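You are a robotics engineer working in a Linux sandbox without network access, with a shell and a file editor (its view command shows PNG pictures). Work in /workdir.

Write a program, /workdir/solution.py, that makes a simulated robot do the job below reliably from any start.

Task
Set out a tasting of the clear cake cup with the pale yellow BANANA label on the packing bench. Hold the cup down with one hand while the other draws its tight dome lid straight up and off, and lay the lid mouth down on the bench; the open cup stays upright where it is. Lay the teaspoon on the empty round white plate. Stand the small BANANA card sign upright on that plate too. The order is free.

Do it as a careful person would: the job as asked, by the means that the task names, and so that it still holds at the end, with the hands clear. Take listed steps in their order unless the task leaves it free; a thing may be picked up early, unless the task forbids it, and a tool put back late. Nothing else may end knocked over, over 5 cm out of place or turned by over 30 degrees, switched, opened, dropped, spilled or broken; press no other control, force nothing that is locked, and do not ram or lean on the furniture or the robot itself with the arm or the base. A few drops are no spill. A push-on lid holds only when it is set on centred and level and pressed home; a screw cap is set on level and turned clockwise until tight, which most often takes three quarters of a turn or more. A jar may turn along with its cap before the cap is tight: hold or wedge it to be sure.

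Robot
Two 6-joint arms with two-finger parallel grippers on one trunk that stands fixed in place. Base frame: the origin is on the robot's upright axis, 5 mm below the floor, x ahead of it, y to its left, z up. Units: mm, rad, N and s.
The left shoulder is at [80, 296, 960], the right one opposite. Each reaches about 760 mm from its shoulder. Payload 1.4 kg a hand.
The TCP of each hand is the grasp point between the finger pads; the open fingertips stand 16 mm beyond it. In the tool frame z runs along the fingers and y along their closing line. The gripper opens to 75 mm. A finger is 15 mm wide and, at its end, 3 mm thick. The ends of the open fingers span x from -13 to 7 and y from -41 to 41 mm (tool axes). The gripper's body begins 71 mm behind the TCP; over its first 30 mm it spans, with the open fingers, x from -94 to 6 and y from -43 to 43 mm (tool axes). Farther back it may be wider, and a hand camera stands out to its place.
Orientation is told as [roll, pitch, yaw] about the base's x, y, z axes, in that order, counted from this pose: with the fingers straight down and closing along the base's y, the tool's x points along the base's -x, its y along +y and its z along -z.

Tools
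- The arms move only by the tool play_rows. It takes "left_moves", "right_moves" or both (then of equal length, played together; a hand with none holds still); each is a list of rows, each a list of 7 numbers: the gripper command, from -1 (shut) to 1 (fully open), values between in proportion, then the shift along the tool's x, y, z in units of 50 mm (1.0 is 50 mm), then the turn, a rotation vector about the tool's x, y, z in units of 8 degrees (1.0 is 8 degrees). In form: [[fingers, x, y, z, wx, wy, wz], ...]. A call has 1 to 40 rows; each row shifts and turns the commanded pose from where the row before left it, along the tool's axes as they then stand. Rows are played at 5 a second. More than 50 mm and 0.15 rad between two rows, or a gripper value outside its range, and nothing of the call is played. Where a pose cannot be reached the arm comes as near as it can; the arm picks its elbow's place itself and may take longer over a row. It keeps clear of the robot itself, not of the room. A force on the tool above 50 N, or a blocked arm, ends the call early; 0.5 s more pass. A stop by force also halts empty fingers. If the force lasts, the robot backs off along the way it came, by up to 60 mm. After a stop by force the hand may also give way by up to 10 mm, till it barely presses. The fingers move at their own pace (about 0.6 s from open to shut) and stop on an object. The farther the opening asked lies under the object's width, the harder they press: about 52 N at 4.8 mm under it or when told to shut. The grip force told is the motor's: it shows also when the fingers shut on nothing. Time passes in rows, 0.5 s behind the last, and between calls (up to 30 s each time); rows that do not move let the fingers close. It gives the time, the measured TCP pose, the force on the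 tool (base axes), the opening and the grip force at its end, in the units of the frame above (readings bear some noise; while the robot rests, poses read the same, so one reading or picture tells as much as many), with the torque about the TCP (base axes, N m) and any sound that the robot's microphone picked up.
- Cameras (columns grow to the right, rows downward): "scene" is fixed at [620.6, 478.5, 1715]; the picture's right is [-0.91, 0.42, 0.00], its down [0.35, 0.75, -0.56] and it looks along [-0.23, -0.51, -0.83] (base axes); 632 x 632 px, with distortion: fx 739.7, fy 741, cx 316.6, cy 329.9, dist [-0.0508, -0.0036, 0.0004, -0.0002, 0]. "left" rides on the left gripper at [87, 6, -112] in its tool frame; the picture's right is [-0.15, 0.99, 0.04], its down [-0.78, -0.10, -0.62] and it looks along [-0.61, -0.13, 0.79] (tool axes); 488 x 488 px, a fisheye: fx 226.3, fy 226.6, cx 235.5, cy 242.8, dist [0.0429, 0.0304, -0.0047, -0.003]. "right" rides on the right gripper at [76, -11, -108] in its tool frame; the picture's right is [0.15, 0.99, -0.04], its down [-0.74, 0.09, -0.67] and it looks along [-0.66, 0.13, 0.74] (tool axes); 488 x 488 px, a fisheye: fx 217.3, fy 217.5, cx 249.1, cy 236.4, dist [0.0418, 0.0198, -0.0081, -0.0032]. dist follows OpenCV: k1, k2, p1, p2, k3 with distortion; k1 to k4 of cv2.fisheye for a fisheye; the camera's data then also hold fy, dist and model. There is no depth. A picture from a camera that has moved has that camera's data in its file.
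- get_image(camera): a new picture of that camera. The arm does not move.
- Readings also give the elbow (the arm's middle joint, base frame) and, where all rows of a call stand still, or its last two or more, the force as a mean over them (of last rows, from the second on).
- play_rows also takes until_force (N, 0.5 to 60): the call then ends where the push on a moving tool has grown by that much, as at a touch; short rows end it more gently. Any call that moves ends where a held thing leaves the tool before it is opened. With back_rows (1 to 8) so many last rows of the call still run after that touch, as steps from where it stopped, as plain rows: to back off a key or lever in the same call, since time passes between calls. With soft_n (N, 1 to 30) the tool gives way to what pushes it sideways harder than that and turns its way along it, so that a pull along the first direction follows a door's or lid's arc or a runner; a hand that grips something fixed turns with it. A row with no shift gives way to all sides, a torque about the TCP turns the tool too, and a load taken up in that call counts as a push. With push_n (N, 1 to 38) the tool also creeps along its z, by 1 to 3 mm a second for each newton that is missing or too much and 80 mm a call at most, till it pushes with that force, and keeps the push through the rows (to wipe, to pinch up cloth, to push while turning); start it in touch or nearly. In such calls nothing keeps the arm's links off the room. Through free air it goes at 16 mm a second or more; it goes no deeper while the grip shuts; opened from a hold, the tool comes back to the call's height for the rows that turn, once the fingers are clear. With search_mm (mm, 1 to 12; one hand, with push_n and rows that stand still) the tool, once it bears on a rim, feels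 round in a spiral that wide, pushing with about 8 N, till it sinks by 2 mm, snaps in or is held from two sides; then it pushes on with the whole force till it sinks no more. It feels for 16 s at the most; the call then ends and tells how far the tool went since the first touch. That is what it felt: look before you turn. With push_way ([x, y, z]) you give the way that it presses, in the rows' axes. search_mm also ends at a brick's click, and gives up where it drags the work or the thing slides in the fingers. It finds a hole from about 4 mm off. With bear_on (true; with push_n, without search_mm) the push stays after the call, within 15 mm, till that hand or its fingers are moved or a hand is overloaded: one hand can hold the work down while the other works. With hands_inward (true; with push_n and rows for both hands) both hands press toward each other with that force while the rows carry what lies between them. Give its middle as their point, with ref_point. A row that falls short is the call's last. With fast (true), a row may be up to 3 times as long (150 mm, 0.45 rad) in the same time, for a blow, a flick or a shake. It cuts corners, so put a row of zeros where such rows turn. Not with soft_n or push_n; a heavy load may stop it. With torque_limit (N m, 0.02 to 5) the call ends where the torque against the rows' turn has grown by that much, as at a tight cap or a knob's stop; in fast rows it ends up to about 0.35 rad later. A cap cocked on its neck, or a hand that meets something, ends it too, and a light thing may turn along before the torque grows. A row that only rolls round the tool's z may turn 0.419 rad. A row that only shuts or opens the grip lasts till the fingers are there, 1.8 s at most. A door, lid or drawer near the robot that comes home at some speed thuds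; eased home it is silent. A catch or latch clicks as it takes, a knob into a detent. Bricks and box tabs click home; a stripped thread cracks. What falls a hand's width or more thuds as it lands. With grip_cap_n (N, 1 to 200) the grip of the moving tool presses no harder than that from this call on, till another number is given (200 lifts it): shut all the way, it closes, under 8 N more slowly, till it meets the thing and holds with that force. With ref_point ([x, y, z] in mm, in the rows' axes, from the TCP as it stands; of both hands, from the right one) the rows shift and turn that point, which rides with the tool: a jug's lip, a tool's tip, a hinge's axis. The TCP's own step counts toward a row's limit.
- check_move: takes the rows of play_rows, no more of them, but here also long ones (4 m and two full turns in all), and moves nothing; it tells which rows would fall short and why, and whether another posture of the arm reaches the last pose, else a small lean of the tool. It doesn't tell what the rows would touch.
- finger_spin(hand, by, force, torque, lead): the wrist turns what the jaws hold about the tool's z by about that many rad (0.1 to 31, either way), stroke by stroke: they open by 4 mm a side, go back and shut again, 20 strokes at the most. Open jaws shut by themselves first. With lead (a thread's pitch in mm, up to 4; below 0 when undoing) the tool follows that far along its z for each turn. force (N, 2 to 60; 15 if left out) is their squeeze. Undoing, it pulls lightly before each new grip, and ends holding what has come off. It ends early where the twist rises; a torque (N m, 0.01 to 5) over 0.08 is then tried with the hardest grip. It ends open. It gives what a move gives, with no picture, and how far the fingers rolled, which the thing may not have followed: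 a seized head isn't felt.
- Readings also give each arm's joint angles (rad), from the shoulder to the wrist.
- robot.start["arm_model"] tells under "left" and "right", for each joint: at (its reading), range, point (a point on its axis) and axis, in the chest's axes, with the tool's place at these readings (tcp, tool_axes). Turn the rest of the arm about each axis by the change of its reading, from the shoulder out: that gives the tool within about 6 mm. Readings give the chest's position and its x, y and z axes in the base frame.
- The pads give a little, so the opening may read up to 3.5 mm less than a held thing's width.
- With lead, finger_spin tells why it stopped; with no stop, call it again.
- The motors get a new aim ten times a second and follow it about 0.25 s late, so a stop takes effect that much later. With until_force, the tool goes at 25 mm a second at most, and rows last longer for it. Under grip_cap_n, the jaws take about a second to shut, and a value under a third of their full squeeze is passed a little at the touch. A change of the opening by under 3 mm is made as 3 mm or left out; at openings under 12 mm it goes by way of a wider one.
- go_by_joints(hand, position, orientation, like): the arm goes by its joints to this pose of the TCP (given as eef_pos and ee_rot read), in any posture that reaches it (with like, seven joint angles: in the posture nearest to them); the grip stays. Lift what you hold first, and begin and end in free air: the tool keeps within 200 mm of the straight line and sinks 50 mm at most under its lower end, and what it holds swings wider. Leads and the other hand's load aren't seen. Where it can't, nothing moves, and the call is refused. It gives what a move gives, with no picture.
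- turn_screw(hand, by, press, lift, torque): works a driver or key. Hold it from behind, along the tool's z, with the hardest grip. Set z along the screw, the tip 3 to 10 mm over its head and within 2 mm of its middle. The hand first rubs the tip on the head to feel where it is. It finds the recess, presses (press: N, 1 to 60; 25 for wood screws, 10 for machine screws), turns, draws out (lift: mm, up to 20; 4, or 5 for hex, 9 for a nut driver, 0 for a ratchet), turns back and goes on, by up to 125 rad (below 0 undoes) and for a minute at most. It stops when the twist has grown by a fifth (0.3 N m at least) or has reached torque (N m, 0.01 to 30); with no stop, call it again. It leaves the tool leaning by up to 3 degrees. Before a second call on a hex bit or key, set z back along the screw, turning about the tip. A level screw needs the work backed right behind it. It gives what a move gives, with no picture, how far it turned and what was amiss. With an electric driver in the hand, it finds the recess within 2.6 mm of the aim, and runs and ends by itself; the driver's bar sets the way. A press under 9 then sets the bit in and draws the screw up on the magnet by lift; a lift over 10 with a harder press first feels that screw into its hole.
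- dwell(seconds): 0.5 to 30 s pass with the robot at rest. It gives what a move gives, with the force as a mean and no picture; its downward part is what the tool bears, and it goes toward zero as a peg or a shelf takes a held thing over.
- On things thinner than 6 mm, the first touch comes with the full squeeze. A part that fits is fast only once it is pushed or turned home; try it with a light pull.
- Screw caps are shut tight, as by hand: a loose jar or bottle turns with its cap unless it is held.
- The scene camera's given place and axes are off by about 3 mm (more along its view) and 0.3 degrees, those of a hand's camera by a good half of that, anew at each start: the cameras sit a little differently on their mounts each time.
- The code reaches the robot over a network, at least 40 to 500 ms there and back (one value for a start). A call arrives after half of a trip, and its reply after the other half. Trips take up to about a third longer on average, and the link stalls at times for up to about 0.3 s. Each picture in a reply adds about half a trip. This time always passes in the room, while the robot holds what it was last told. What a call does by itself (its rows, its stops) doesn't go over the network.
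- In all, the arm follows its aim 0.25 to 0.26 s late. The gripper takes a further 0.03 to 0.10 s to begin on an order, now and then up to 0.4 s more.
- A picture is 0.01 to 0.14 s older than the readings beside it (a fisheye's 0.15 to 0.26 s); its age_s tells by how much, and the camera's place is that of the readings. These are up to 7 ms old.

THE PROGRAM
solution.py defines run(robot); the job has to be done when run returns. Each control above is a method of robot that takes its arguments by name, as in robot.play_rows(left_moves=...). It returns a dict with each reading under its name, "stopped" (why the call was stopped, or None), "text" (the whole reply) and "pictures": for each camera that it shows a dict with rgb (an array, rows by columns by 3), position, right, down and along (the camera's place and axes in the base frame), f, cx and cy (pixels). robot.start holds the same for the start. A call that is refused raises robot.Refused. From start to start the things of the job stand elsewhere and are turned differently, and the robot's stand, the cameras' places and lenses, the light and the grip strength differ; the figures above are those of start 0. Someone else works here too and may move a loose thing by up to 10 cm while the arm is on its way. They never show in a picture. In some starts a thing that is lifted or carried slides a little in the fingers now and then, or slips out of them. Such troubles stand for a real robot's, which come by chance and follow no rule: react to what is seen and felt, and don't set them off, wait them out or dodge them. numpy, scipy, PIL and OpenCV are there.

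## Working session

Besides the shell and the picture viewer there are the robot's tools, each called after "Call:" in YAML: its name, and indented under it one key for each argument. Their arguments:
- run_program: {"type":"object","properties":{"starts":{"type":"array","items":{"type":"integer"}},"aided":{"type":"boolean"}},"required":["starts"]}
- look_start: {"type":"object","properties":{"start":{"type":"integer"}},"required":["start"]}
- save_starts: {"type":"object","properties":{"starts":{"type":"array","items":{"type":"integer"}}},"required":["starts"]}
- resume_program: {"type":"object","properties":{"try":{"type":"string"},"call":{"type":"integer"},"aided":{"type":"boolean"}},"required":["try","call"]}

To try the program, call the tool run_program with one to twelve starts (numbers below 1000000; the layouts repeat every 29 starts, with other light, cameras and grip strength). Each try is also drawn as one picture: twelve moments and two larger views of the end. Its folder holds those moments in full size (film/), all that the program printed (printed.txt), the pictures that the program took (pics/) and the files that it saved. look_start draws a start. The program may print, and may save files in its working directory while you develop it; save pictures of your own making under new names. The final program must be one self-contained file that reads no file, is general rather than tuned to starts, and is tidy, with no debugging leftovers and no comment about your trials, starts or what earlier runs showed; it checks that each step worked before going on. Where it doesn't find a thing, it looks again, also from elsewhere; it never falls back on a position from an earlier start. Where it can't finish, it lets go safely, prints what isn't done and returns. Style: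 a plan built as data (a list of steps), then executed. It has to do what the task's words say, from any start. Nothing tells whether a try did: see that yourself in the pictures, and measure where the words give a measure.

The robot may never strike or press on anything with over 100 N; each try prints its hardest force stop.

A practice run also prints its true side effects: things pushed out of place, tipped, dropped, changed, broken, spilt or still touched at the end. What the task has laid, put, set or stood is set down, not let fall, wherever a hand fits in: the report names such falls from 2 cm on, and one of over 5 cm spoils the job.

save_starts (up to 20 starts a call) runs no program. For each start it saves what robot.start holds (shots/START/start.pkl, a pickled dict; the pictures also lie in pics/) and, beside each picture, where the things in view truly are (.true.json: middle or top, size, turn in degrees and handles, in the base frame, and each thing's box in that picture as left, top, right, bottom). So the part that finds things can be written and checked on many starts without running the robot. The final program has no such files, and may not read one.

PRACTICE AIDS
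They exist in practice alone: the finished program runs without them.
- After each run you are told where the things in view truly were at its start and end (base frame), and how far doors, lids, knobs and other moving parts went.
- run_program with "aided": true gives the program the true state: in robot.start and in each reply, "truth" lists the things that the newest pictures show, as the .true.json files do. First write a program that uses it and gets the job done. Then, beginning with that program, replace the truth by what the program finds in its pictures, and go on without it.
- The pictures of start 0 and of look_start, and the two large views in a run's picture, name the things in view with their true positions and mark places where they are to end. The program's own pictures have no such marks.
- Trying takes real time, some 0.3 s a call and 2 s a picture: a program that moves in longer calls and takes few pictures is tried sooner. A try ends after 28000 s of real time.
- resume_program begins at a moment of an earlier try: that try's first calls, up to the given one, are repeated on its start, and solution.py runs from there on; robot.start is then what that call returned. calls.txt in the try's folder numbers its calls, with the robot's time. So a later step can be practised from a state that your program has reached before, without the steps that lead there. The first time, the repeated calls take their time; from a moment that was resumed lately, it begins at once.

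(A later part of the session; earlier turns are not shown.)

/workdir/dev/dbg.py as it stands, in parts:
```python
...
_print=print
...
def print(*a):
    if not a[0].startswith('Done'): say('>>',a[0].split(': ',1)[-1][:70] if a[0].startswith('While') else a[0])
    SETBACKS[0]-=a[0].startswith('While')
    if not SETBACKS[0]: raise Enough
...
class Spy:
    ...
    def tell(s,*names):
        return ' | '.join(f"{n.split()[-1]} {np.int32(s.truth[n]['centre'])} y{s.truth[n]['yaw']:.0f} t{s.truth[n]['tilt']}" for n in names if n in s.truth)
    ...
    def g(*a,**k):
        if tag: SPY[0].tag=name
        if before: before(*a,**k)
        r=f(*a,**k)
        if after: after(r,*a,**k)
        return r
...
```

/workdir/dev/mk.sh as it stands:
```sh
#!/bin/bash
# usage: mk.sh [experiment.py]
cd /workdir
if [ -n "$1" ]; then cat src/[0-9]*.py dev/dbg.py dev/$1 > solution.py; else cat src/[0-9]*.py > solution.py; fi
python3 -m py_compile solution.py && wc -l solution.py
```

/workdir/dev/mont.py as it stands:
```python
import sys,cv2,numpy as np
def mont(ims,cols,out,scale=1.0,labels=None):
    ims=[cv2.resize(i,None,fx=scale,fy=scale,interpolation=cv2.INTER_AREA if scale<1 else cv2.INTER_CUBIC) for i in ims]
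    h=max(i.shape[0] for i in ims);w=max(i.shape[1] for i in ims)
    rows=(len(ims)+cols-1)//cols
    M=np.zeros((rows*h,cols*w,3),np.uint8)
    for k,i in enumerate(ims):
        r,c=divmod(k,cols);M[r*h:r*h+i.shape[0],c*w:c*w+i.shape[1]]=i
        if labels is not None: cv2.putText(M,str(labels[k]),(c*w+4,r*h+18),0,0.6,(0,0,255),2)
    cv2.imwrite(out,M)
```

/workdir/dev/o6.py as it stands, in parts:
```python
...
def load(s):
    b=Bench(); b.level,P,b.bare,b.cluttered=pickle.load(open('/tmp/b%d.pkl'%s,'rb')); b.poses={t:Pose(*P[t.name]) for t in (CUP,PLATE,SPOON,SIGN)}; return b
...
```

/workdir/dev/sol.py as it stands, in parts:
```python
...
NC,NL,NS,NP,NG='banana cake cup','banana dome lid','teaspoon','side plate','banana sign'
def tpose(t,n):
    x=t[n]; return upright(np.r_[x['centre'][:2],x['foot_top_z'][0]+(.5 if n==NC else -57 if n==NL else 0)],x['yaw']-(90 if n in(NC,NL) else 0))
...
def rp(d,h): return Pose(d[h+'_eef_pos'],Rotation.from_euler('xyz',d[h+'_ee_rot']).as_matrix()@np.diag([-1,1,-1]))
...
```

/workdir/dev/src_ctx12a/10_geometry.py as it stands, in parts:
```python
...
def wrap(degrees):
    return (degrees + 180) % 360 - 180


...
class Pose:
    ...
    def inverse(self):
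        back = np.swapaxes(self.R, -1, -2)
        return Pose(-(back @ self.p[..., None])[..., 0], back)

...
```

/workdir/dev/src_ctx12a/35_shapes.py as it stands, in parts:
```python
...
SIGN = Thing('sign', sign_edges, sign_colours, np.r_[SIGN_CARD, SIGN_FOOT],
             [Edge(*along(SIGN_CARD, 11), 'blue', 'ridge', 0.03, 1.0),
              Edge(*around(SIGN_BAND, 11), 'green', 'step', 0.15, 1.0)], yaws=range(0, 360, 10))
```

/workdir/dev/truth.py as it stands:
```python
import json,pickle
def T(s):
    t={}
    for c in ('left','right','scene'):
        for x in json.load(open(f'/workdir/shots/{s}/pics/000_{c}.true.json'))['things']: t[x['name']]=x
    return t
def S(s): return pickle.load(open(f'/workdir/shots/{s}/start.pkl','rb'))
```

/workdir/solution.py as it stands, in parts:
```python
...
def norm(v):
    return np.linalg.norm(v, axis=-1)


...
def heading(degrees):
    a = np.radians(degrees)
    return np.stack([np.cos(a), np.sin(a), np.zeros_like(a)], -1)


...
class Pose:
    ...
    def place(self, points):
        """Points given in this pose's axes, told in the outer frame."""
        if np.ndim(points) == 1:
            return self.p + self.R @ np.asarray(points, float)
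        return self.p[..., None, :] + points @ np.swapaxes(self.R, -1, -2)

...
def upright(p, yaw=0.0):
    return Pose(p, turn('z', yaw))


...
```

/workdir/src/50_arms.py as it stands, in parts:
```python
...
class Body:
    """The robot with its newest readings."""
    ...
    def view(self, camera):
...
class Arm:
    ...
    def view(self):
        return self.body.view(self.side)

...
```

Call:
run_program:
  starts: [240,241,242,243,244,245,246,247,248,249]

```text
start 240: the program ran to its end; ended at 358 s after 217 calls; force stops 0; side effects: none; picture: runs/093_start240/film.png
truly, at the start (base frame, mm): banana cake cup middle [532.0, 207.0, 936.0], turned -109.0 degrees; teaspoon middle [402.0, 137.0, 915.0], turned 81.0 degrees; side plate middle [433.0, -55.0, 918.0], turned 9.0 degrees; banana sign middle [465.0, -252.0, 933.0], turned 133.0 degrees; small banana cake middle [532.0, 207.0, 942.0], turned -81.0 degrees; banana dome lid middle [532.0, 207.0, 982.0], turned -109.0 degrees; right bench cupboard door middle [390.0, -414.0, 518.0], turned to 0.0 degrees (shut 0.0, open 108.0); bud pot middle [706.0, -319.0, 934.0], turned 90.0 degrees; spare silk sunflower middle [709.0, -318.0, 958.0], turned 90.0 degrees; left bench cupboard door middle [393.0, 152.0, 518.0], turned to 0.0 degrees (shut 0.0, open 108.0); cream jug middle [678.0, -148.0, 958.0], turned 145.0 degrees; carrot cake cup middle [671.0, -523.0, 936.0], turned -39.0 degrees; small carrot cake middle [671.0, -523.0, 942.0], turned -112.0 degrees; carrot dome lid middle [671.0, -523.0, 982.0], turned -39.0 degrees
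truly, at the end (base frame, mm): banana cake cup middle [535.0, 210.0, 936.0], turned -110.0 degrees; teaspoon middle [438.0, -23.0, 922.0], turned 0.0 degrees; side plate middle [433.0, -55.0, 918.0], turned 9.0 degrees; banana sign middle [408.0, -62.0, 941.0], turned 165.0 degrees; small banana cake middle [534.0, 210.0, 942.0], turned -82.0 degrees; banana dome lid middle [540.0, -389.0, 926.0], turned -169.0 degrees; spare silk sunflower middle [709.0, -318.0, 958.0], turned 90.0 degrees; carrot dome lid middle [671.0, -523.0, 982.0], turned -39.0 degrees; bud pot middle [706.0, -319.0, 934.0], turned 90.0 degrees; cream jug middle [678.0, -148.0, 958.0], turned 145.0 degrees; small carrot cake middle [671.0, -523.0, 942.0], turned -112.0 degrees; carrot cake cup middle [671.0, -523.0, 936.0], turned -39.0 degrees; microwave door middle [792.0, 272.0, 1049.0], turned to 0.0 degrees (shut 0.0, open 100.0)
truly, parts that move: right bench cupboard door turns from 0 (shut) to 108 (open) degrees: 0 at the start, 0 to 0 on the way, 0 at the end; left bench cupboard door turns from 0 (shut) to 108 (open) degrees: 0 at the start, 0 to 0 on the way, 0 at the end; microwave door turns from 0 (shut) to 100 (open) degrees: 0 at the start, 0 to 0 on the way, 0 at the end; microwave power dial turns from 0 (shut) to 180 (open) degrees: 180 at the start, 180 to 180 on the way, 180 at the end; microwave timer dial turns from 0 (shut) to 300 (open) degrees: 0 at the start, 0 to 0 on the way, 0 at the end; stand mixer beater turns from 0 (shut) to 180 (open) degrees: 0 at the start, 0 to 0 on the way, 0 at the end; microwave turntable turns from 0 (shut) to 90 (open) degrees: 0 at the start, 0 to 0 on the way, 0 at the end; stand mixer head turns from 0 (shut) to 50 (open) degrees: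 -0 at the start, -0 to -0 on the way, -0 at the end
While trying to stand the sign on the plate: the sign is not where it was.
Done: lay the teaspoon on the plate.
Done: draw the lid off the banana cake cup.
Done: lay the lid mouth down on the bench.
Done: stand the sign on the plate.

start 241: the program ran to its end; ended at 304 s after 205 calls; force stops 0; side effects: none; picture: runs/093_start241/film.png
truly, at the start (base frame, mm): banana cake cup middle [628.0, 318.0, 927.0], turned -91.0 degrees; teaspoon middle [597.0, 178.0, 906.0], turned 19.0 degrees; side plate middle [547.0, -65.0, 909.0], turned 74.0 degrees; banana sign middle [514.0, -249.0, 924.0], turned -85.0 degrees; small banana cake middle [628.0, 318.0, 933.0], turned -63.0 degrees; banana dome lid middle [628.0, 318.0, 974.0], turned -91.0 degrees; right bench cupboard door middle [502.0, -308.0, 509.0], turned to 0.0 degrees (shut 0.0, open 108.0); left bench cupboard door middle [503.0, 259.0, 509.0], turned to 0.0 degrees (shut 0.0, open 108.0); carrot cake cup middle [772.0, -457.0, 927.0], turned -33.0 degrees; small carrot cake middle [772.0, -457.0, 933.0], turned -106.0 degrees; glass of glaze middle [773.0, 142.0, 942.0], turned 88.0 degrees; carrot dome lid middle [772.0, -457.0, 974.0], turned -33.0 degrees; spare silk sunflower middle [821.0, -211.0, 950.0], turned 90.0 degrees; bud pot middle [818.0, -211.0, 925.0], turned 90.0 degrees
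truly, at the end (base frame, mm): banana cake cup middle [634.0, 308.0, 927.0], turned -111.0 degrees; teaspoon middle [548.0, -27.0, 915.0], turned -9.0 degrees; side plate middle [547.0, -65.0, 909.0], turned 74.0 degrees; banana sign middle [554.0, -77.0, 930.0], turned 179.0 degrees; small banana cake middle [633.0, 307.0, 933.0], turned -88.0 degrees; banana dome lid middle [611.0, 145.0, 918.0], turned -87.0 degrees; carrot dome lid middle [772.0, -457.0, 974.0], turned -33.0 degrees
truly, parts that move: right bench cupboard door turns from 0 (shut) to 108 (open) degrees: 0 at the start, 0 to 0 on the way, 0 at the end; left bench cupboard door turns from 0 (shut) to 108 (open) degrees: 0 at the start, 0 to 0 on the way, 0 at the end; microwave power dial turns from 0 (shut) to 180 (open) degrees: 180 at the start, 180 to 180 on the way, 180 at the end; microwave timer dial turns from 0 (shut) to 300 (open) degrees: 0 at the start, 0 to 0 on the way, 0 at the end; microwave door turns from 0 (shut) to 100 (open) degrees: 0 at the start, 0 to 0 on the way, 0 at the end; microwave turntable turns from 0 (shut) to 90 (open) degrees: 0 at the start, 0 to 0 on the way, 0 at the end
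Done: lay the teaspoon on the plate.
Done: draw the lid off the banana cake cup.
Done: lay the lid mouth down on the bench.
Done: stand the sign on the plate.

start 242: the program ran to its end; ended at 294 s after 174 calls; force stops 0; side effects: none; picture: runs/093_start242/film.png
truly, at the start (base frame, mm): banana cake cup middle [530.0, 148.0, 929.0], turned -81.0 degrees; teaspoon middle [442.0, 79.0, 908.0], turned 84.0 degrees; side plate middle [515.0, -150.0, 911.0], turned -45.0 degrees; banana sign middle [538.0, -318.0, 926.0], turned -108.0 degrees; small banana cake middle [530.0, 148.0, 935.0], turned -53.0 degrees; banana dome lid middle [530.0, 148.0, 976.0], turned -81.0 degrees; cream jug middle [700.0, -248.0, 951.0], turned 178.0 degrees; right bench cupboard door middle [433.0, -496.0, 511.0], turned to 0.0 degrees (shut 0.0, open 108.0)
truly, at the end (base frame, mm): banana cake cup middle [535.0, 137.0, 929.0], turned -81.0 degrees; teaspoon middle [510.0, -111.0, 916.0], turned 4.0 degrees; side plate middle [517.0, -147.0, 911.0], turned -46.0 degrees; banana sign middle [527.0, -160.0, 932.0], turned -180.0 degrees; small banana cake middle [535.0, 138.0, 935.0], turned -53.0 degrees; banana dome lid middle [592.0, -458.0, 919.0], turned -127.0 degrees; cream jug middle [700.0, -248.0, 951.0], turned 178.0 degrees; spare silk sunflower middle [749.0, -389.0, 952.0], turned 92.0 degrees; bud pot middle [746.0, -389.0, 927.0], turned 92.0 degrees; carrot dome lid middle [681.0, -618.0, 976.0], turned -85.0 degrees
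truly, parts that move: right bench cupboard door turns from 0 (shut) to 108 (open) degrees: 0 at the start, 0 to 0 on the way, 0 at the end; microwave door turns from 0 (shut) to 100 (open) degrees: 0 at the start, 0 to 0 on the way, 0 at the end; microwave power dial turns from 0 (shut) to 180 (open) degrees: 180 at the start, 180 to 180 on the way, 180 at the end; microwave timer dial turns from 0 (shut) to 300 (open) degrees: 0 at the start, 0 to 0 on the way, 0 at the end; left bench cupboard door turns from 0 (shut) to 108 (open) degrees: 0 at the start, 0 to 0 on the way, 0 at the end; stand mixer beater turns from 0 (shut) to 180 (open) degrees: 0 at the start, 0 to 0 on the way, 0 at the end; cake turntable turns from 0 (shut) to 360 (open) degrees: -0 at the start, -0 to -0 on the way, -0 at the end
Done: lay the teaspoon on the plate.
Done: draw the lid off the banana cake cup.
Done: lay the lid mouth down on the bench.
Done: stand the sign on the plate.

start 243: the program ran to its end; ended at 284 s after 184 calls; force stops 0; side effects: none; picture: runs/093_start243/film.png
truly, at the start (base frame, mm): banana cake cup middle [547.0, 204.0, 930.0], turned -87.0 degrees; teaspoon middle [413.0, 108.0, 909.0], turned 101.0 degrees; side plate middle [475.0, -241.0, 912.0], turned -102.0 degrees; banana sign middle [550.0, -412.0, 926.0], turned -176.0 degrees; small banana cake middle [547.0, 204.0, 936.0], turned -59.0 degrees; banana dome lid middle [547.0, 204.0, 976.0], turned -87.0 degrees; cream jug middle [655.0, -145.0, 952.0], turned -171.0 degrees; right bench cupboard door middle [436.0, -453.0, 512.0], turned to 0.0 degrees (shut 0.0, open 108.0); left bench cupboard door middle [411.0, 113.0, 512.0], turned to 0.0 degrees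 (shut 0.0, open 108.0); bud pot middle [747.0, -342.0, 928.0], turned 93.0 degrees; spare silk sunflower middle [750.0, -341.0, 952.0], turned 92.0 degrees
truly, at the end (base frame, mm): banana cake cup middle [549.0, 184.0, 930.0], turned -88.0 degrees; teaspoon middle [483.0, -211.0, 915.0], turned 4.0 degrees; side plate middle [483.0, -238.0, 912.0], turned -100.0 degrees; banana sign middle [482.0, -258.0, 932.0], turned 178.0 degrees; small banana cake middle [549.0, 184.0, 936.0], turned -61.0 degrees; cream jug middle [655.0, -145.0, 952.0], turned -171.0 degrees; spare silk sunflower middle [750.0, -341.0, 952.0], turned 92.0 degrees; banana dome lid middle [532.0, 25.0, 920.0], turned -118.0 degrees; bud pot middle [747.0, -342.0, 928.0], turned 93.0 degrees; microwave door middle [804.0, 253.0, 1043.0], turned to 0.0 degrees (shut 0.0, open 100.0)
truly, parts that move: right bench cupboard door turns from 0 (shut) to 108 (open) degrees: 0 at the start, 0 to 0 on the way, 0 at the end; left bench cupboard door turns from 0 (shut) to 108 (open) degrees: 0 at the start, 0 to 0 on the way, 0 at the end; microwave door turns from 0 (shut) to 100 (open) degrees: 0 at the start, 0 to 0 on the way, 0 at the end; microwave power dial turns from 0 (shut) to 180 (open) degrees: 180 at the start, 180 to 180 on the way, 180 at the end; microwave timer dial turns from 0 (shut) to 300 (open) degrees: 0 at the start, 0 to 0 on the way, 0 at the end; microwave turntable turns from 0 (shut) to 90 (open) degrees: 0 at the start, 0 to 0 on the way, 0 at the end; stand mixer beater turns from 0 (shut) to 180 (open) degrees: 0 at the start, 0 to 0 on the way, 0 at the end
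Done: lay the teaspoon on the plate.
Done: draw the lid off the banana cake cup.
Done: lay the lid mouth down on the bench.
Done: stand the sign on the plate.

start 244: the program ran to its end; ended at 277 s after 188 calls; force stops 0; side effects: none; picture: runs/093_start244/film.png
truly, at the start (base frame, mm): banana cake cup middle [556.0, 232.0, 930.0], turned -80.0 degrees; teaspoon middle [531.0, 78.0, 909.0], turned 152.0 degrees; side plate middle [443.0, -65.0, 912.0], turned 60.0 degrees; banana sign middle [351.0, -303.0, 927.0], turned -129.0 degrees; banana dome lid middle [556.0, 232.0, 977.0], turned -80.0 degrees; small banana cake middle [556.0, 232.0, 937.0], turned -52.0 degrees; carrot dome lid middle [589.0, -586.0, 977.0], turned -129.0 degrees; small carrot cake middle [589.0, -586.0, 937.0], turned 158.0 degrees; carrot cake cup middle [589.0, -586.0, 930.0], turned -129.0 degrees
truly, at the end (base frame, mm): banana cake cup middle [549.0, 231.0, 930.0], turned -78.0 degrees; teaspoon middle [448.0, -30.0, 917.0], turned -179.0 degrees; side plate middle [447.0, -62.0, 912.0], turned 59.0 degrees; banana sign middle [449.0, -82.0, 934.0], turned -172.0 degrees; banana dome lid middle [501.0, -282.0, 921.0], turned -60.0 degrees; small banana cake middle [549.0, 231.0, 937.0], turned -51.0 degrees; spare silk sunflower middle [675.0, -310.0, 953.0], turned 83.0 degrees; bud pot middle [672.0, -311.0, 928.0], turned 83.0 degrees; carrot dome lid middle [589.0, -586.0, 977.0], turned -129.0 degrees; small carrot cake middle [589.0, -586.0, 937.0], turned 158.0 degrees; carrot cake cup middle [589.0, -586.0, 930.0], turned -129.0 degrees; cream jug middle [667.0, -158.0, 952.0], turned -150.0 degrees
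truly, parts that move: microwave power dial turns from 0 (shut) to 180 (open) degrees: 180 at the start, 180 to 180 on the way, 180 at the end; microwave timer dial turns from 0 (shut) to 300 (open) degrees: 0 at the start, 0 to 0 on the way, 0 at the end; microwave door turns from 0 (shut) to 100 (open) degrees: 0 at the start, 0 to 0 on the way, 0 at the end; stand mixer beater turns from 0 (shut) to 180 (open) degrees: 0 at the start, 0 to 0 on the way, 0 at the end; left bench cupboard door turns from 0 (shut) to 108 (open) degrees: 0 at the start, 0 to 0 on the way, 0 at the end; microwave turntable turns from 0 (shut) to 90 (open) degrees: 0 at the start, 0 to 0 on the way, 0 at the end; right bench cupboard door turns from 0 (shut) to 108 (open) degrees: 0 at the start, 0 to 0 on the way, 0 at the end
Done: lay the teaspoon on the plate.
Done: draw the lid off the banana cake cup.
Done: lay the lid mouth down on the bench.
Done: stand the sign on the plate.

start 245: the program ran to its end; ended at 291 s after 197 calls; force stops 0; side effects: none; picture: runs/093_start245/film.png
truly, at the start (base frame, mm): banana cake cup middle [560.0, 272.0, 924.0], turned -111.0 degrees; teaspoon middle [461.0, 116.0, 904.0], turned 17.0 degrees; side plate middle [473.0, -97.0, 906.0], turned -9.0 degrees; banana sign middle [446.0, -258.0, 922.0], turned 129.0 degrees; banana dome lid middle [560.0, 272.0, 971.0], turned -111.0 degrees; small banana cake middle [560.0, 272.0, 931.0], turned -83.0 degrees; carrot dome lid middle [600.0, -546.0, 971.0], turned -57.0 degrees; small carrot cake middle [600.0, -546.0, 931.0], turned -130.0 degrees; carrot cake cup middle [600.0, -546.0, 924.0], turned -57.0 degrees
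truly, at the end (base frame, mm): banana cake cup middle [537.0, 271.0, 924.0], turned -97.0 degrees; teaspoon middle [480.0, -69.0, 911.0], turned -12.0 degrees; side plate middle [473.0, -97.0, 906.0], turned -9.0 degrees; banana sign middle [477.0, -110.0, 928.0], turned 171.0 degrees; small banana cake middle [537.0, 271.0, 931.0], turned -71.0 degrees; spare silk sunflower middle [679.0, -298.0, 947.0], turned 84.0 degrees; carrot dome lid middle [600.0, -546.0, 971.0], turned -57.0 degrees; banana dome lid middle [556.0, 96.0, 915.0], turned -141.0 degrees; bud pot middle [677.0, -298.0, 922.0], turned 84.0 degrees; small carrot cake middle [600.0, -546.0, 931.0], turned -130.0 degrees; carrot cake cup middle [600.0, -546.0, 924.0], turned -57.0 degrees; cream jug middle [679.0, -136.0, 946.0], turned -162.0 degrees
truly, parts that move: microwave power dial turns from 0 (shut) to 180 (open) degrees: 180 at the start, 180 to 180 on the way, 180 at the end; microwave timer dial turns from 0 (shut) to 300 (open) degrees: 0 at the start, 0 to 0 on the way, 0 at the end; microwave door turns from 0 (shut) to 100 (open) degrees: 0 at the start, 0 to 0 on the way, 0 at the end; left bench cupboard door turns from 0 (shut) to 108 (open) degrees: 0 at the start, 0 to 0 on the way, 0 at the end; stand mixer beater turns from 0 (shut) to 180 (open) degrees: 0 at the start, 0 to 0 on the way, 0 at the end
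Done: lay the teaspoon on the plate.
Done: draw the lid off the banana cake cup.
Done: lay the lid mouth down on the bench.
Done: stand the sign on the plate.

start 246: the program ran to its end; ended at 292 s after 215 calls; force stops 0; side effects: none; picture: runs/093_start246/film.png
truly, at the start (base frame, mm): banana cake cup middle [626.0, 349.0, 931.0], turned -108.0 degrees; teaspoon middle [573.0, 223.0, 910.0], turned -176.0 degrees; side plate middle [591.0, 19.0, 913.0], turned 95.0 degrees; banana sign middle [554.0, -268.0, 928.0], turned -118.0 degrees; right bench cupboard door middle [492.0, -317.0, 513.0], turned to 0.0 degrees (shut 0.0, open 108.0); spare silk sunflower middle [812.0, -222.0, 954.0], turned 89.0 degrees; bud pot middle [809.0, -222.0, 929.0], turned 90.0 degrees; small banana cake middle [626.0, 349.0, 937.0], turned -80.0 degrees; carrot cake cup middle [774.0, -501.0, 931.0], turned -39.0 degrees; banana dome lid middle [626.0, 349.0, 978.0], turned -108.0 degrees; small carrot cake middle [774.0, -501.0, 937.0], turned -112.0 degrees; carrot dome lid middle [774.0, -501.0, 978.0], turned -39.0 degrees
truly, at the end (base frame, mm): banana cake cup middle [614.0, 325.0, 931.0], turned -107.0 degrees; teaspoon middle [588.0, 57.0, 919.0], turned 178.0 degrees; side plate middle [591.0, 20.0, 913.0], turned 95.0 degrees; banana sign middle [601.0, 9.0, 935.0], turned -180.0 degrees; small banana cake middle [613.0, 324.0, 937.0], turned -83.0 degrees; banana dome lid middle [659.0, 202.0, 921.0], turned -53.0 degrees
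truly, parts that move: right bench cupboard door turns from 0 (shut) to 108 (open) degrees: 0 at the start, 0 to 0 on the way, 0 at the end; microwave power dial turns from 0 (shut) to 180 (open) degrees: 180 at the start, 180 to 180 on the way, 180 at the end; microwave timer dial turns from 0 (shut) to 300 (open) degrees: 0 at the start, 0 to 0 on the way, 0 at the end; microwave door turns from 0 (shut) to 100 (open) degrees: 0 at the start, 0 to 0 on the way, 0 at the end; left bench cupboard door turns from 0 (shut) to 108 (open) degrees: 0 at the start, 0 to 0 on the way, 0 at the end; microwave turntable turns from 0 (shut) to 90 (open) degrees: 0 at the start, 0 to 0 on the way, 0 at the end
Done: lay the teaspoon on the plate.
Done: draw the lid off the banana cake cup.
Done: lay the lid mouth down on the bench.
Done: stand the sign on the plate.

start 247: the program ran to its end; ended at 720 s after 448 calls; force stops 0; side effects: none; picture: runs/093_start247/film.png
truly, at the start (base frame, mm): banana cake cup middle [560.0, 266.0, 938.0], turned -67.0 degrees; teaspoon middle [619.0, 184.0, 917.0], turned 7.0 degrees; side plate middle [548.0, -105.0, 920.0], turned 100.0 degrees; banana sign middle [449.0, -288.0, 934.0], turned -49.0 degrees; small banana cake middle [560.0, 266.0, 944.0], turned -39.0 degrees; banana dome lid middle [560.0, 266.0, 985.0], turned -67.0 degrees; left bench cupboard door middle [430.0, 193.0, 520.0], turned to 0.0 degrees (shut 0.0, open 108.0); right bench cupboard door middle [464.0, -373.0, 520.0], turned to 0.0 degrees (shut 0.0, open 108.0)
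truly, at the end (base frame, mm): banana cake cup middle [542.0, 255.0, 938.0], turned -63.0 degrees; teaspoon middle [559.0, -74.0, 926.0], turned -35.0 degrees; side plate middle [551.0, -106.0, 920.0], turned 101.0 degrees; banana sign middle [545.0, -140.0, 940.0], turned -23.0 degrees; small banana cake middle [542.0, 256.0, 944.0], turned -34.0 degrees; banana dome lid middle [561.0, 114.0, 928.0], turned -79.0 degrees; spare silk sunflower middle [777.0, -256.0, 961.0], turned 93.0 degrees; carrot dome lid middle [782.0, -428.0, 985.0], turned -48.0 degrees
truly, parts that move: left bench cupboard door turns from 0 (shut) to 108 (open) degrees: 0 at the start, 0 to 0 on the way, 0 at the end; right bench cupboard door turns from 0 (shut) to 108 (open) degrees: 0 at the start, 0 to 0 on the way, 0 at the end; microwave power dial turns from 0 (shut) to 180 (open) degrees: 180 at the start, 180 to 180 on the way, 180 at the end; microwave timer dial turns from 0 (shut) to 300 (open) degrees: 0 at the start, 0 to 0 on the way, 0 at the end; microwave door turns from 0 (shut) to 100 (open) degrees: 0 at the start, 0 to 0 on the way, 0 at the end; microwave turntable turns from 0 (shut) to 90 (open) degrees: 0 at the start, 0 to 0 on the way, 0 at the end; stand mixer beater turns from 0 (shut) to 180 (open) degrees: 0 at the start, 0 to 0 on the way, 0 at the end
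Done: lay the teaspoon on the plate.
Done: draw the lid off the banana cake cup.
Done: lay the lid mouth down on the bench.
Done: stand the sign on the plate.

start 248: the program ran to its end; ended at 314 s after 206 calls; force stops 0; side effects: none; picture: runs/093_start248/film.png
truly, at the start (base frame, mm): banana cake cup middle [644.0, 302.0, 932.0], turned -88.0 degrees; teaspoon middle [549.0, 245.0, 911.0], turned 136.0 degrees; side plate middle [630.0, -79.0, 914.0], turned 0.0 degrees; banana sign middle [619.0, -272.0, 929.0], turned 159.0 degrees; small banana cake middle [644.0, 302.0, 938.0], turned -60.0 degrees; banana dome lid middle [644.0, 302.0, 979.0], turned -88.0 degrees; left bench cupboard door middle [532.0, 239.0, 514.0], turned to 0.0 degrees (shut 0.0, open 108.0); right bench cupboard door middle [566.0, -326.0, 514.0], turned to 0.0 degrees (shut 0.0, open 108.0)
truly, at the end (base frame, mm): banana cake cup middle [645.0, 301.0, 932.0], turned -88.0 degrees; teaspoon middle [623.0, -114.0, 918.0], turned 174.0 degrees; side plate middle [631.0, -81.0, 914.0], turned 1.0 degrees; banana sign middle [647.0, -68.0, 935.0], turned 166.0 degrees; small banana cake middle [646.0, 301.0, 938.0], turned -58.0 degrees; banana dome lid middle [633.0, 156.0, 923.0], turned -20.0 degrees
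truly, parts that move: left bench cupboard door turns from 0 (shut) to 108 (open) degrees: 0 at the start, 0 to 0 on the way, 0 at the end; right bench cupboard door turns from 0 (shut) to 108 (open) degrees: 0 at the start, 0 to 0 on the way, 0 at the end; microwave power dial turns from 0 (shut) to 180 (open) degrees: 180 at the start, 180 to 180 on the way, 180 at the end; microwave timer dial turns from 0 (shut) to 300 (open) degrees: 0 at the start, 0 to 0 on the way, 0 at the end; microwave door turns from 0 (shut) to 100 (open) degrees: 0 at the start, 0 to 0 on the way, 0 at the end
Done: lay the teaspoon on the plate.
Done: draw the lid off the banana cake cup.
Done: lay the lid mouth down on the bench.
Done: stand the sign on the plate.

start 249: the program ran to its end; ended at 347 s after 239 calls; force stops 0; side effects: none; picture: runs/093_start249/film.png
truly, at the start (base frame, mm): banana cake cup middle [495.0, 225.0, 931.0], turned -92.0 degrees; teaspoon middle [493.0, 90.0, 910.0], turned 16.0 degrees; side plate middle [490.0, -83.0, 913.0], turned 6.0 degrees; banana sign middle [516.0, -277.0, 927.0], turned 9.0 degrees; banana dome lid middle [495.0, 225.0, 978.0], turned -92.0 degrees; small banana cake middle [495.0, 225.0, 937.0], turned -64.0 degrees; right bench cupboard door middle [434.0, -402.0, 513.0], turned to 0.0 degrees (shut 0.0, open 108.0); spare silk sunflower middle [740.0, -270.0, 954.0], turned 96.0 degrees; bud pot middle [738.0, -270.0, 929.0], turned 96.0 degrees
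truly, at the end (base frame, mm): banana cake cup middle [498.0, 207.0, 931.0], turned -104.0 degrees; teaspoon middle [487.0, -47.0, 918.0], turned 2.0 degrees; side plate middle [490.0, -80.0, 913.0], turned 6.0 degrees; banana sign middle [493.0, -97.0, 933.0], turned 14.0 degrees; small banana cake middle [497.0, 206.0, 937.0], turned -76.0 degrees; banana dome lid middle [615.0, 405.0, 922.0], turned -47.0 degrees; microwave door middle [755.0, 326.0, 1044.0], turned to 0.0 degrees (shut 0.0, open 100.0); spare silk sunflower middle [740.0, -270.0, 954.0], turned 96.0 degrees; carrot dome lid middle [700.0, -528.0, 978.0], turned -111.0 degrees; bud pot middle [738.0, -270.0, 929.0], turned 96.0 degrees; small carrot cake middle [700.0, -528.0, 937.0], turned 176.0 degrees; carrot cake cup middle [700.0, -528.0, 931.0], turned -111.0 degrees; cream jug middle [700.0, -105.0, 953.0], turned -148.0 degrees; microwave power dial middle [753.0, 95.0, 1098.0], turned to 180.0 degrees (shut 0.0, open 180.0)
truly, parts that move: right bench cupboard door turns from 0 (shut) to 108 (open) degrees: 0 at the start, 0 to 0 on the way, 0 at the end; microwave door turns from 0 (shut) to 100 (open) degrees: 0 at the start, 0 to 0 on the way, 0 at the end; microwave power dial turns from 0 (shut) to 180 (open) degrees: 180 at the start, 180 to 180 on the way, 180 at the end; microwave timer dial turns from 0 (shut) to 300 (open) degrees: 0 at the start, 0 to 0 on the way, 0 at the end; left bench cupboard door turns from 0 (shut) to 108 (open) degrees: 0 at the start, 0 to 0 on the way, 0 at the end; microwave turntable turns from 0 (shut) to 90 (open) degrees: 0 at the start, 0 to 0 on the way, 0 at the end; stand mixer beater turns from 0 (shut) to 180 (open) degrees: 0 at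 the start, 0 to 0 on the way, 0 at the end
Done: lay the teaspoon on the plate.
Done: draw the lid off the banana cake cup.
Done: lay the lid mouth down on the bench.
Done: stand the sign on the plate.
```

View /workdir/runs/093_start247/film.png

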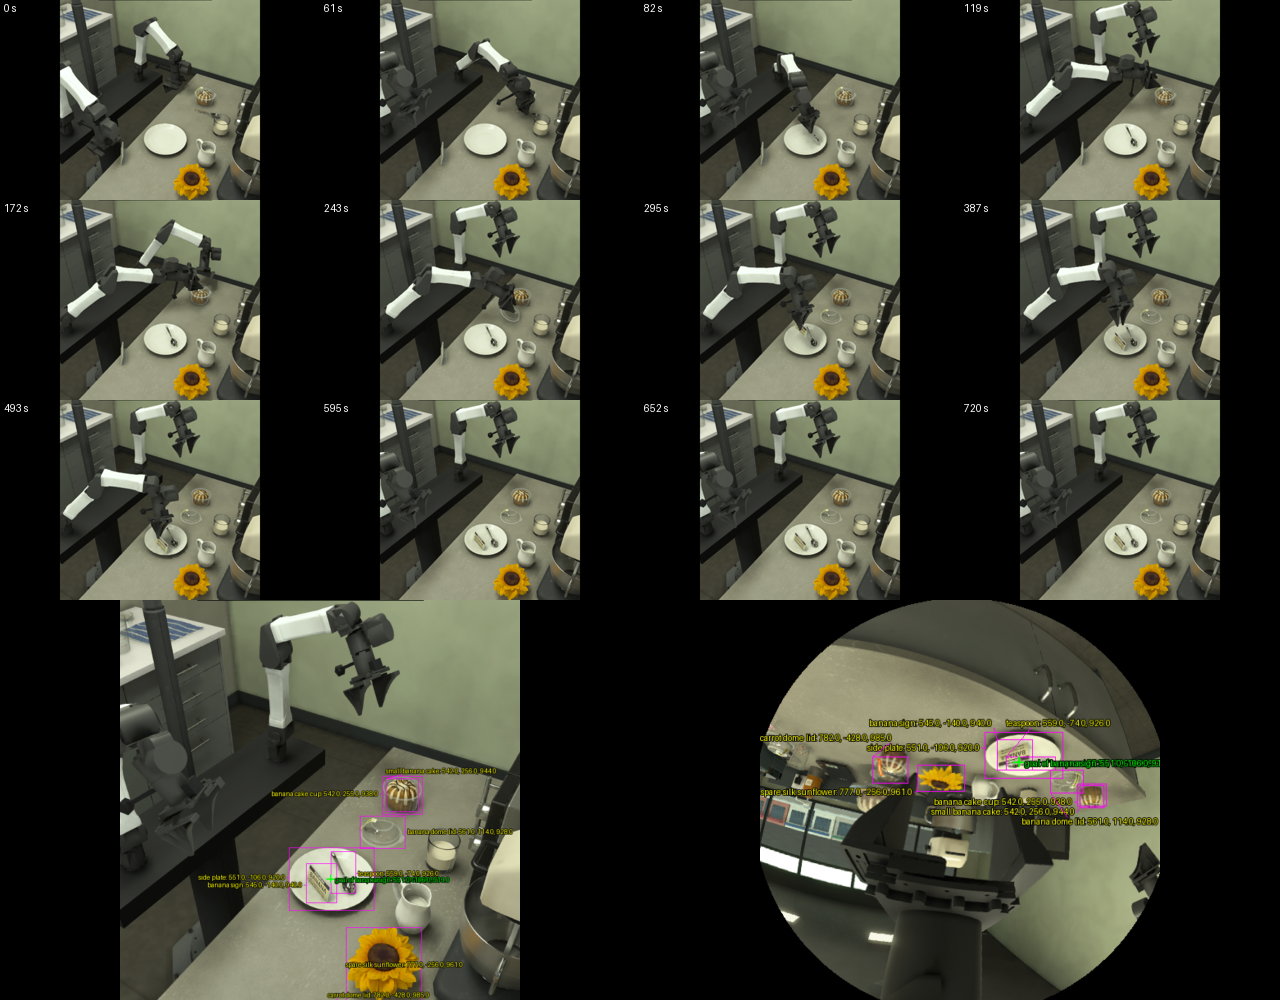

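View /workdir/runs/093_start240/film.png

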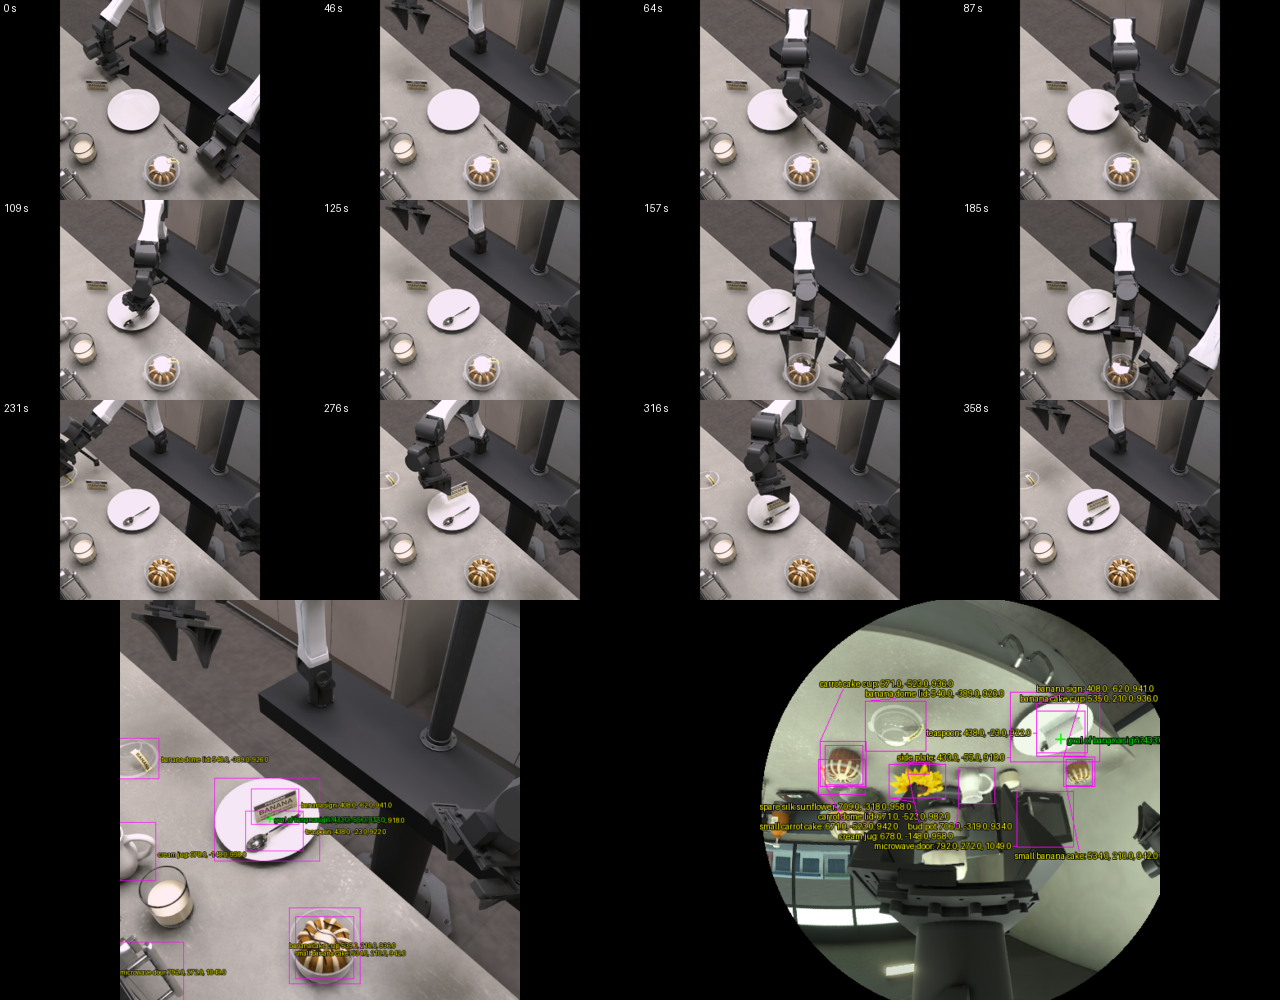

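```bash
cd /workdir && cp -r src dev/src_ctx12b && cp solution.py dev/solution_093.py && sed -n 1,32p src/35_shapes.py | cut -c1-150; python3 - <<'EOF'
exec(open('/workdir/dev/sol.py').read())
print(SIGN.solid.min(0),SIGN.solid.max(0))
for o in (12,18,24,30): print(o,[int(norm((upright(o*heading(s),0).place(SIGN.solid))[:,:2]).max()) for s in (72,90,252,270)])
import re
rows=[]
for d in sorted(glob.glob('/workdir/runs/0[4-9]*/log.pkl')):
    try: t=pickle.load(open(d,'rb'))[-1]['truth']; g,p=t[NG],t[NP]
    except Exception: continue
    P=tpose(t,NG); e=norm((P.place(SIGN.solid)-np.array(p['centre']))[:,:2]).max()
    if e<100: rows.append((int(e),g['tilt'],int(g['centre'][2]-p['centre'][2])))
print(len(rows),sorted(rows)[-14:])
EOF
```

```text
# ---------------------------------------------------------------- the things' shapes, with their origins underneath

# The cup's x points to the label. The lid's shape is told in the cup's axes.
LID_MOUTH, LID_TOP, LID_RADIUS = 57.0, 93.0, 55.5
CUP_WALL = lathe((44.5, 0), (46.5, 2), (49.8, 56))
CUP_RIM = lathe((53, 55), (53, 56.5))
FLANGE = lathe((54, 54.8), (54, 58.8), (53, 59.8))
DOME = lathe((LID_RADIUS, LID_MOUTH), (46, 78), (28, LID_TOP))
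CAKE = lathe((37.6, 4), (39.8, 12), (40, 35), (37.5, 50), (30.6, 60), (22, 64))
LABEL = vector((17, 27, 36, 43.5, 48, 50.7), -1.3, (94.8, 94.8, 88, 80, 71, 63))
MIRROR = np.array([1, -1, 1])

PLATE_RADIUS, PLATE_FLAT_RADIUS, PLATE_HEIGHT, PLATE_FLOOR = 100.0, 74.0, 20.0, 9.0
PLATE_RIM = lathe((PLATE_RADIUS, PLATE_HEIGHT - 1))

# The spoon's x points to its bowl.
SPOON_BOWL = lathe((1, 9.5), (0.97, 7.5), (0.8, 3.5), (0.4, 0.5)) * (22.5, 14.2, 1) + (47, 0, 0)
SPOON_SIDE = vector((22, 10, -10, -40, -62, -70), (1.5, 1.5, 2.3, 3.4, 4, 2), (10.2, 12.5, 9.2, 3.5, 3, 3))
SPOON_HANDLE = np.r_[SPOON_SIDE * MIRROR, SPOON_SIDE[::-1]]
SPOON_OUTLINE = np.r_[SPOON_HANDLE, heading(np.arange(160, -161, -20)) * (22.5, 14.2, 0) + (47, 0, 9)]

# The sign's card runs along its x and leans back, toward its y, over the foot.
SIGN_LEAN = 15.5
SIGN_FRONT = -turn('x', -SIGN_LEAN)[:, 1]
SIGN_CARD = vector((-44.8, -44.8, 44.8, 44.8), (-13.3, 0, 0, -13.3), (3, 50, 50, 3))
SIGN_BAND = vector((-43.2, 43.2, 43.2, -43.2), (-3.6, -3.6, -0.8, -0.8), (37.3, 37.3, 47, 47))
SIGN_FOOT = vector((-44.8, -44.8, 44.8, 44.8), (-13.3, 15, 15, -13.3), 3)


def lid_edges(eye):
[-44.8 -13.3   3. ] [44.8 15.  50. ]
12 [55, 52, 54, 51]
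18 [59, 55, 58, 54]
24 [64, 59, 63, 58]
30 [69, 63, 68, 62]
71 [(68, 0, 21), (68, 0, 21), (68, 0, 22), (69, 0, 20), (69, 0, 21), (69, 0, 21), (69, 0, 22), (69, 0, 22), (69, 10, 27), (70, 7, 23), (71, 0, 21), (71, 0, 21), (71, 0, 22), (76, 11, 23)]
```

```bash
cd /workdir && python3 - <<'EOF'
exec(open('/workdir/dev/sol.py').read())
for d in sorted(glob.glob('/workdir/runs/0[4-9]*/log.pkl')):
    try: t=pickle.load(open(d,'rb'))[-1]['truth']; g,p=t[NG],t[NP]
    except Exception: continue
    P=tpose(t,NG); e=norm((P.place(SIGN.solid)-np.array(p['centre']))[:,:2]).max()
    if e<100 and g['tilt']>2:
        S=P.inverse()@tpose(t,NS)
        print(d.split('/')[-2],int(e),g['tilt'],'plate',P.inverse().place(np.array(p['centre'],float))[:2],'spoon',S.p[:2],round(S.yaw))
EOF
cat > dev/t9.py <<'EOF'


def run(robot):
    spy=Spy(robot); body=Body(spy); body.right.view(); body.view('scene')
    _print(spy.tell(NG,NS,NP,NL,NC))
EOF
bash dev/mk.sh t9.py;  grep "get_image" runs/093_start247/calls.txt | tail -42 | awk '{printf "%s ", $1}'; ls runs/093_start247/pics | grep png | tail -42| tr '\n' ' ' | sed 's/.png//g;s/_right/r/g;s/_left/l/g;s/_scene/s/g'
```

```text
041_start15 69 10 plate [-13.4 -22.6] spoon [-29.7   0.3] -151
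041_start18 66 14 plate [ 14.2 -15.5] spoon [43.1  2.7] 126
046_start113 76 11 plate [ 20.8 -24.6] spoon [ 13.4 -63.2] -5
057_start130 70 7 plate [22.  -7.9] spoon [ 16.2 -40.4] -8
067_start106 54 15 plate [7.3 4.4] spoon [ 6.5 30.3] 174
1743 solution.py
192 194 197 200 210 216 232 234 237 241 251 254 267 269 272 279 289 292 309 311 314 318 320 323 327 337 340 362 364 367 371 382 385 401 403 406 411 423 425 442 444 447 223s 225l 228r 231r 242r 249r 266s 268l 271r 275r 286r 289r 303s 305l 308r 315r 326r 329r 347s 349l 352r 356s 358l 361r 365r 376r 379r 402s 404l 407r 411r 423r 426r 442s 444l 447r 452r 464r 467r 484s 486l 489r 
```

Call:
resume_program:
  try: "093_start240"
  call: 217
  aided: true

```text
start 240: the program ran to its end; ended at 359 s after 2 calls; force stops 0; side effects: none; picture: runs/094_start240/film.png
truly, at the start (base frame, mm): banana cake cup middle [532.0, 207.0, 936.0], turned -109.0 degrees; teaspoon middle [402.0, 137.0, 915.0], turned 81.0 degrees; side plate middle [433.0, -55.0, 918.0], turned 9.0 degrees; banana sign middle [465.0, -252.0, 933.0], turned 133.0 degrees; small banana cake middle [532.0, 207.0, 942.0], turned -81.0 degrees; banana dome lid middle [532.0, 207.0, 982.0], turned -109.0 degrees; right bench cupboard door middle [390.0, -414.0, 518.0], turned to 0.0 degrees (shut 0.0, open 108.0); bud pot middle [706.0, -319.0, 934.0], turned 90.0 degrees; spare silk sunflower middle [709.0, -318.0, 958.0], turned 90.0 degrees; left bench cupboard door middle [393.0, 152.0, 518.0], turned to 0.0 degrees (shut 0.0, open 108.0); cream jug middle [678.0, -148.0, 958.0], turned 145.0 degrees; carrot cake cup middle [671.0, -523.0, 936.0], turned -39.0 degrees; small carrot cake middle [671.0, -523.0, 942.0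], turned -112.0 degrees; carrot dome lid middle [671.0, -523.0, 982.0], turned -39.0 degrees
truly, at the end (base frame, mm): banana cake cup middle [535.0, 210.0, 936.0], turned -110.0 degrees; teaspoon middle [438.0, -23.0, 922.0], turned 0.0 degrees; side plate middle [433.0, -55.0, 918.0], turned 9.0 degrees; banana sign middle [408.0, -62.0, 941.0], turned 165.0 degrees; small banana cake middle [534.0, 210.0, 942.0], turned -82.0 degrees; banana dome lid middle [540.0, -389.0, 926.0], turned -169.0 degrees; spare silk sunflower middle [709.0, -318.0, 958.0], turned 90.0 degrees; carrot dome lid middle [671.0, -523.0, 982.0], turned -39.0 degrees; bud pot middle [706.0, -319.0, 934.0], turned 90.0 degrees; cream jug middle [678.0, -148.0, 958.0], turned 145.0 degrees; small carrot cake middle [671.0, -523.0, 942.0], turned -112.0 degrees; carrot cake cup middle [671.0, -523.0, 936.0], turned -39.0 degrees; microwave door middle [792.0, 272.0, 1049.0], turned to 0.0 degrees (shut 0.0, open 100.0)
truly, parts that move: right bench cupboard door turns from 0 (shut) to 108 (open) degrees: 0 at the start, 0 to 0 on the way, 0 at the end; left bench cupboard door turns from 0 (shut) to 108 (open) degrees: 0 at the start, 0 to 0 on the way, 0 at the end; microwave door turns from 0 (shut) to 100 (open) degrees: 0 at the start, 0 to 0 on the way, 0 at the end; microwave power dial turns from 0 (shut) to 180 (open) degrees: 180 at the start, 180 to 180 on the way, 180 at the end; microwave timer dial turns from 0 (shut) to 300 (open) degrees: 0 at the start, 0 to 0 on the way, 0 at the end; cake turntable turns from 0 (shut) to 360 (open) degrees: -0 at the start, -0 to -0 on the way, -0 at the end
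sign [408 -62 941] y165 t8 | teaspoon [438 -23 922] y0 t1 | plate [433 -55 918] y9 t0 | lid [ 540 -389  926] y-169 t0 | cup [535 210 936] y-110 t0
```

```bash
cd /workdir && cat > dev/w4.py <<'EOF'
exec(open('/workdir/dev/sol.py').read())
import re
E={'sign':[],'teaspoon':[]}
for d in sorted(sum([glob.glob('/workdir/runs/'+a+'*/') for a in sys.argv[1:]],[])):
    try: L=pickle.load(open(d+'log.pkl','rb')); T=open(d+'dbg.txt').read().split('\n')
    except Exception: continue
    for i,l in enumerate(T):
        m=re.match(r'take (\d+) (\w+) (\w+) cost (\d+) dn (\d+) spot \[(.*)\] (.*)',l)
        if not m or not any('release' in x for x in T[i+1:i+3]): continue
        n=int(m[1]); spot=upright(np.array(m[6].split(),float),float(m[7])); N=NG if m[2]=='sign' else NS
        try: b=[e for e in L if 'bench' in e and e['n']<=n][-1]; a=[e for e in L if 'bench' in e and e['n']>n][0]
        except IndexError: continue
        pl=b['bench']['plate'][0]
        if norm((spot.p-pl)[:2])>60: continue
        t=tpose(a['truth'],N); tp=tpose(a['truth'],NP)
        e=((t.p-tp.p)-(spot.p-pl))@spot.R
        sv=((a['bench'][m[2]][0]-a['bench']['plate'][0])-(t.p-tp.p))@spot.R if m[2] in a['bench'] else [np.nan]*2
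        r=[x for x in L if x['n']>n and x['tag']=='set_down'][0]; H=rp(r['read'],m[3]); s=np.sign(-H.R[:,0]@spot.R[:,0])
        E[m[2]].append((e[0]*s,e[1],e[1]*s*(1 if m[3]=='right' else -1),wrap(t.yaw-spot.yaw),sv[0],sv[1],int(m[5]),norm((spot.p-pl)[:2])))
for k,v in E.items():
    v=np.array(v); print(k,len(v),'fwd,y,yhand,yaw,svx,svy,dn,off'); print(np.nanpercentile(v,[3,16,50,84,97],axis=0))
    print('corr fwd~dn',np.polyfit(v[:,6],v[:,0],1))
EOF
python3 dev/w4.py 05 06 07 09
```

```text
sign 46 fwd,y,yhand,yaw,svx,svy,dn,off
[[-11.3  -6.2  -4.5  -4.   -8.4 -32.3  44.   11.6]
 [ -2.9  -3.7  -2.6  -2.   -3.6  -2.9  50.   11.9]
 [  5.1  -1.9   0.7   0.    0.3  -1.   58.   17.9]
 [ 13.2   1.3   3.7   3.    4.4   4.9  65.   24. ]
 [ 21.    3.5   6.2   4.   16.9   9.1  67.6  24.4]]
corr fwd~dn [-0.2 14. ]
teaspoon 47 fwd,y,yhand,yaw,svx,svy,dn,off
[[-10.1 -18.5 -12.3 -18.  -12.5  -4.2  49.4  38.6]
 [ -3.4 -10.6  -5.3 -10.6  -2.8  -1.8  52.   38.9]
 [  1.3   0.6   5.3  -2.   -1.    0.2  55.   39.3]
 [  5.1   9.9  11.    5.    1.2   2.5  65.   44. ]
 [  8.9  15.   20.7   9.1   2.7   7.7  65.   44.2]]
corr fwd~dn [  0.3 -13.8]
```

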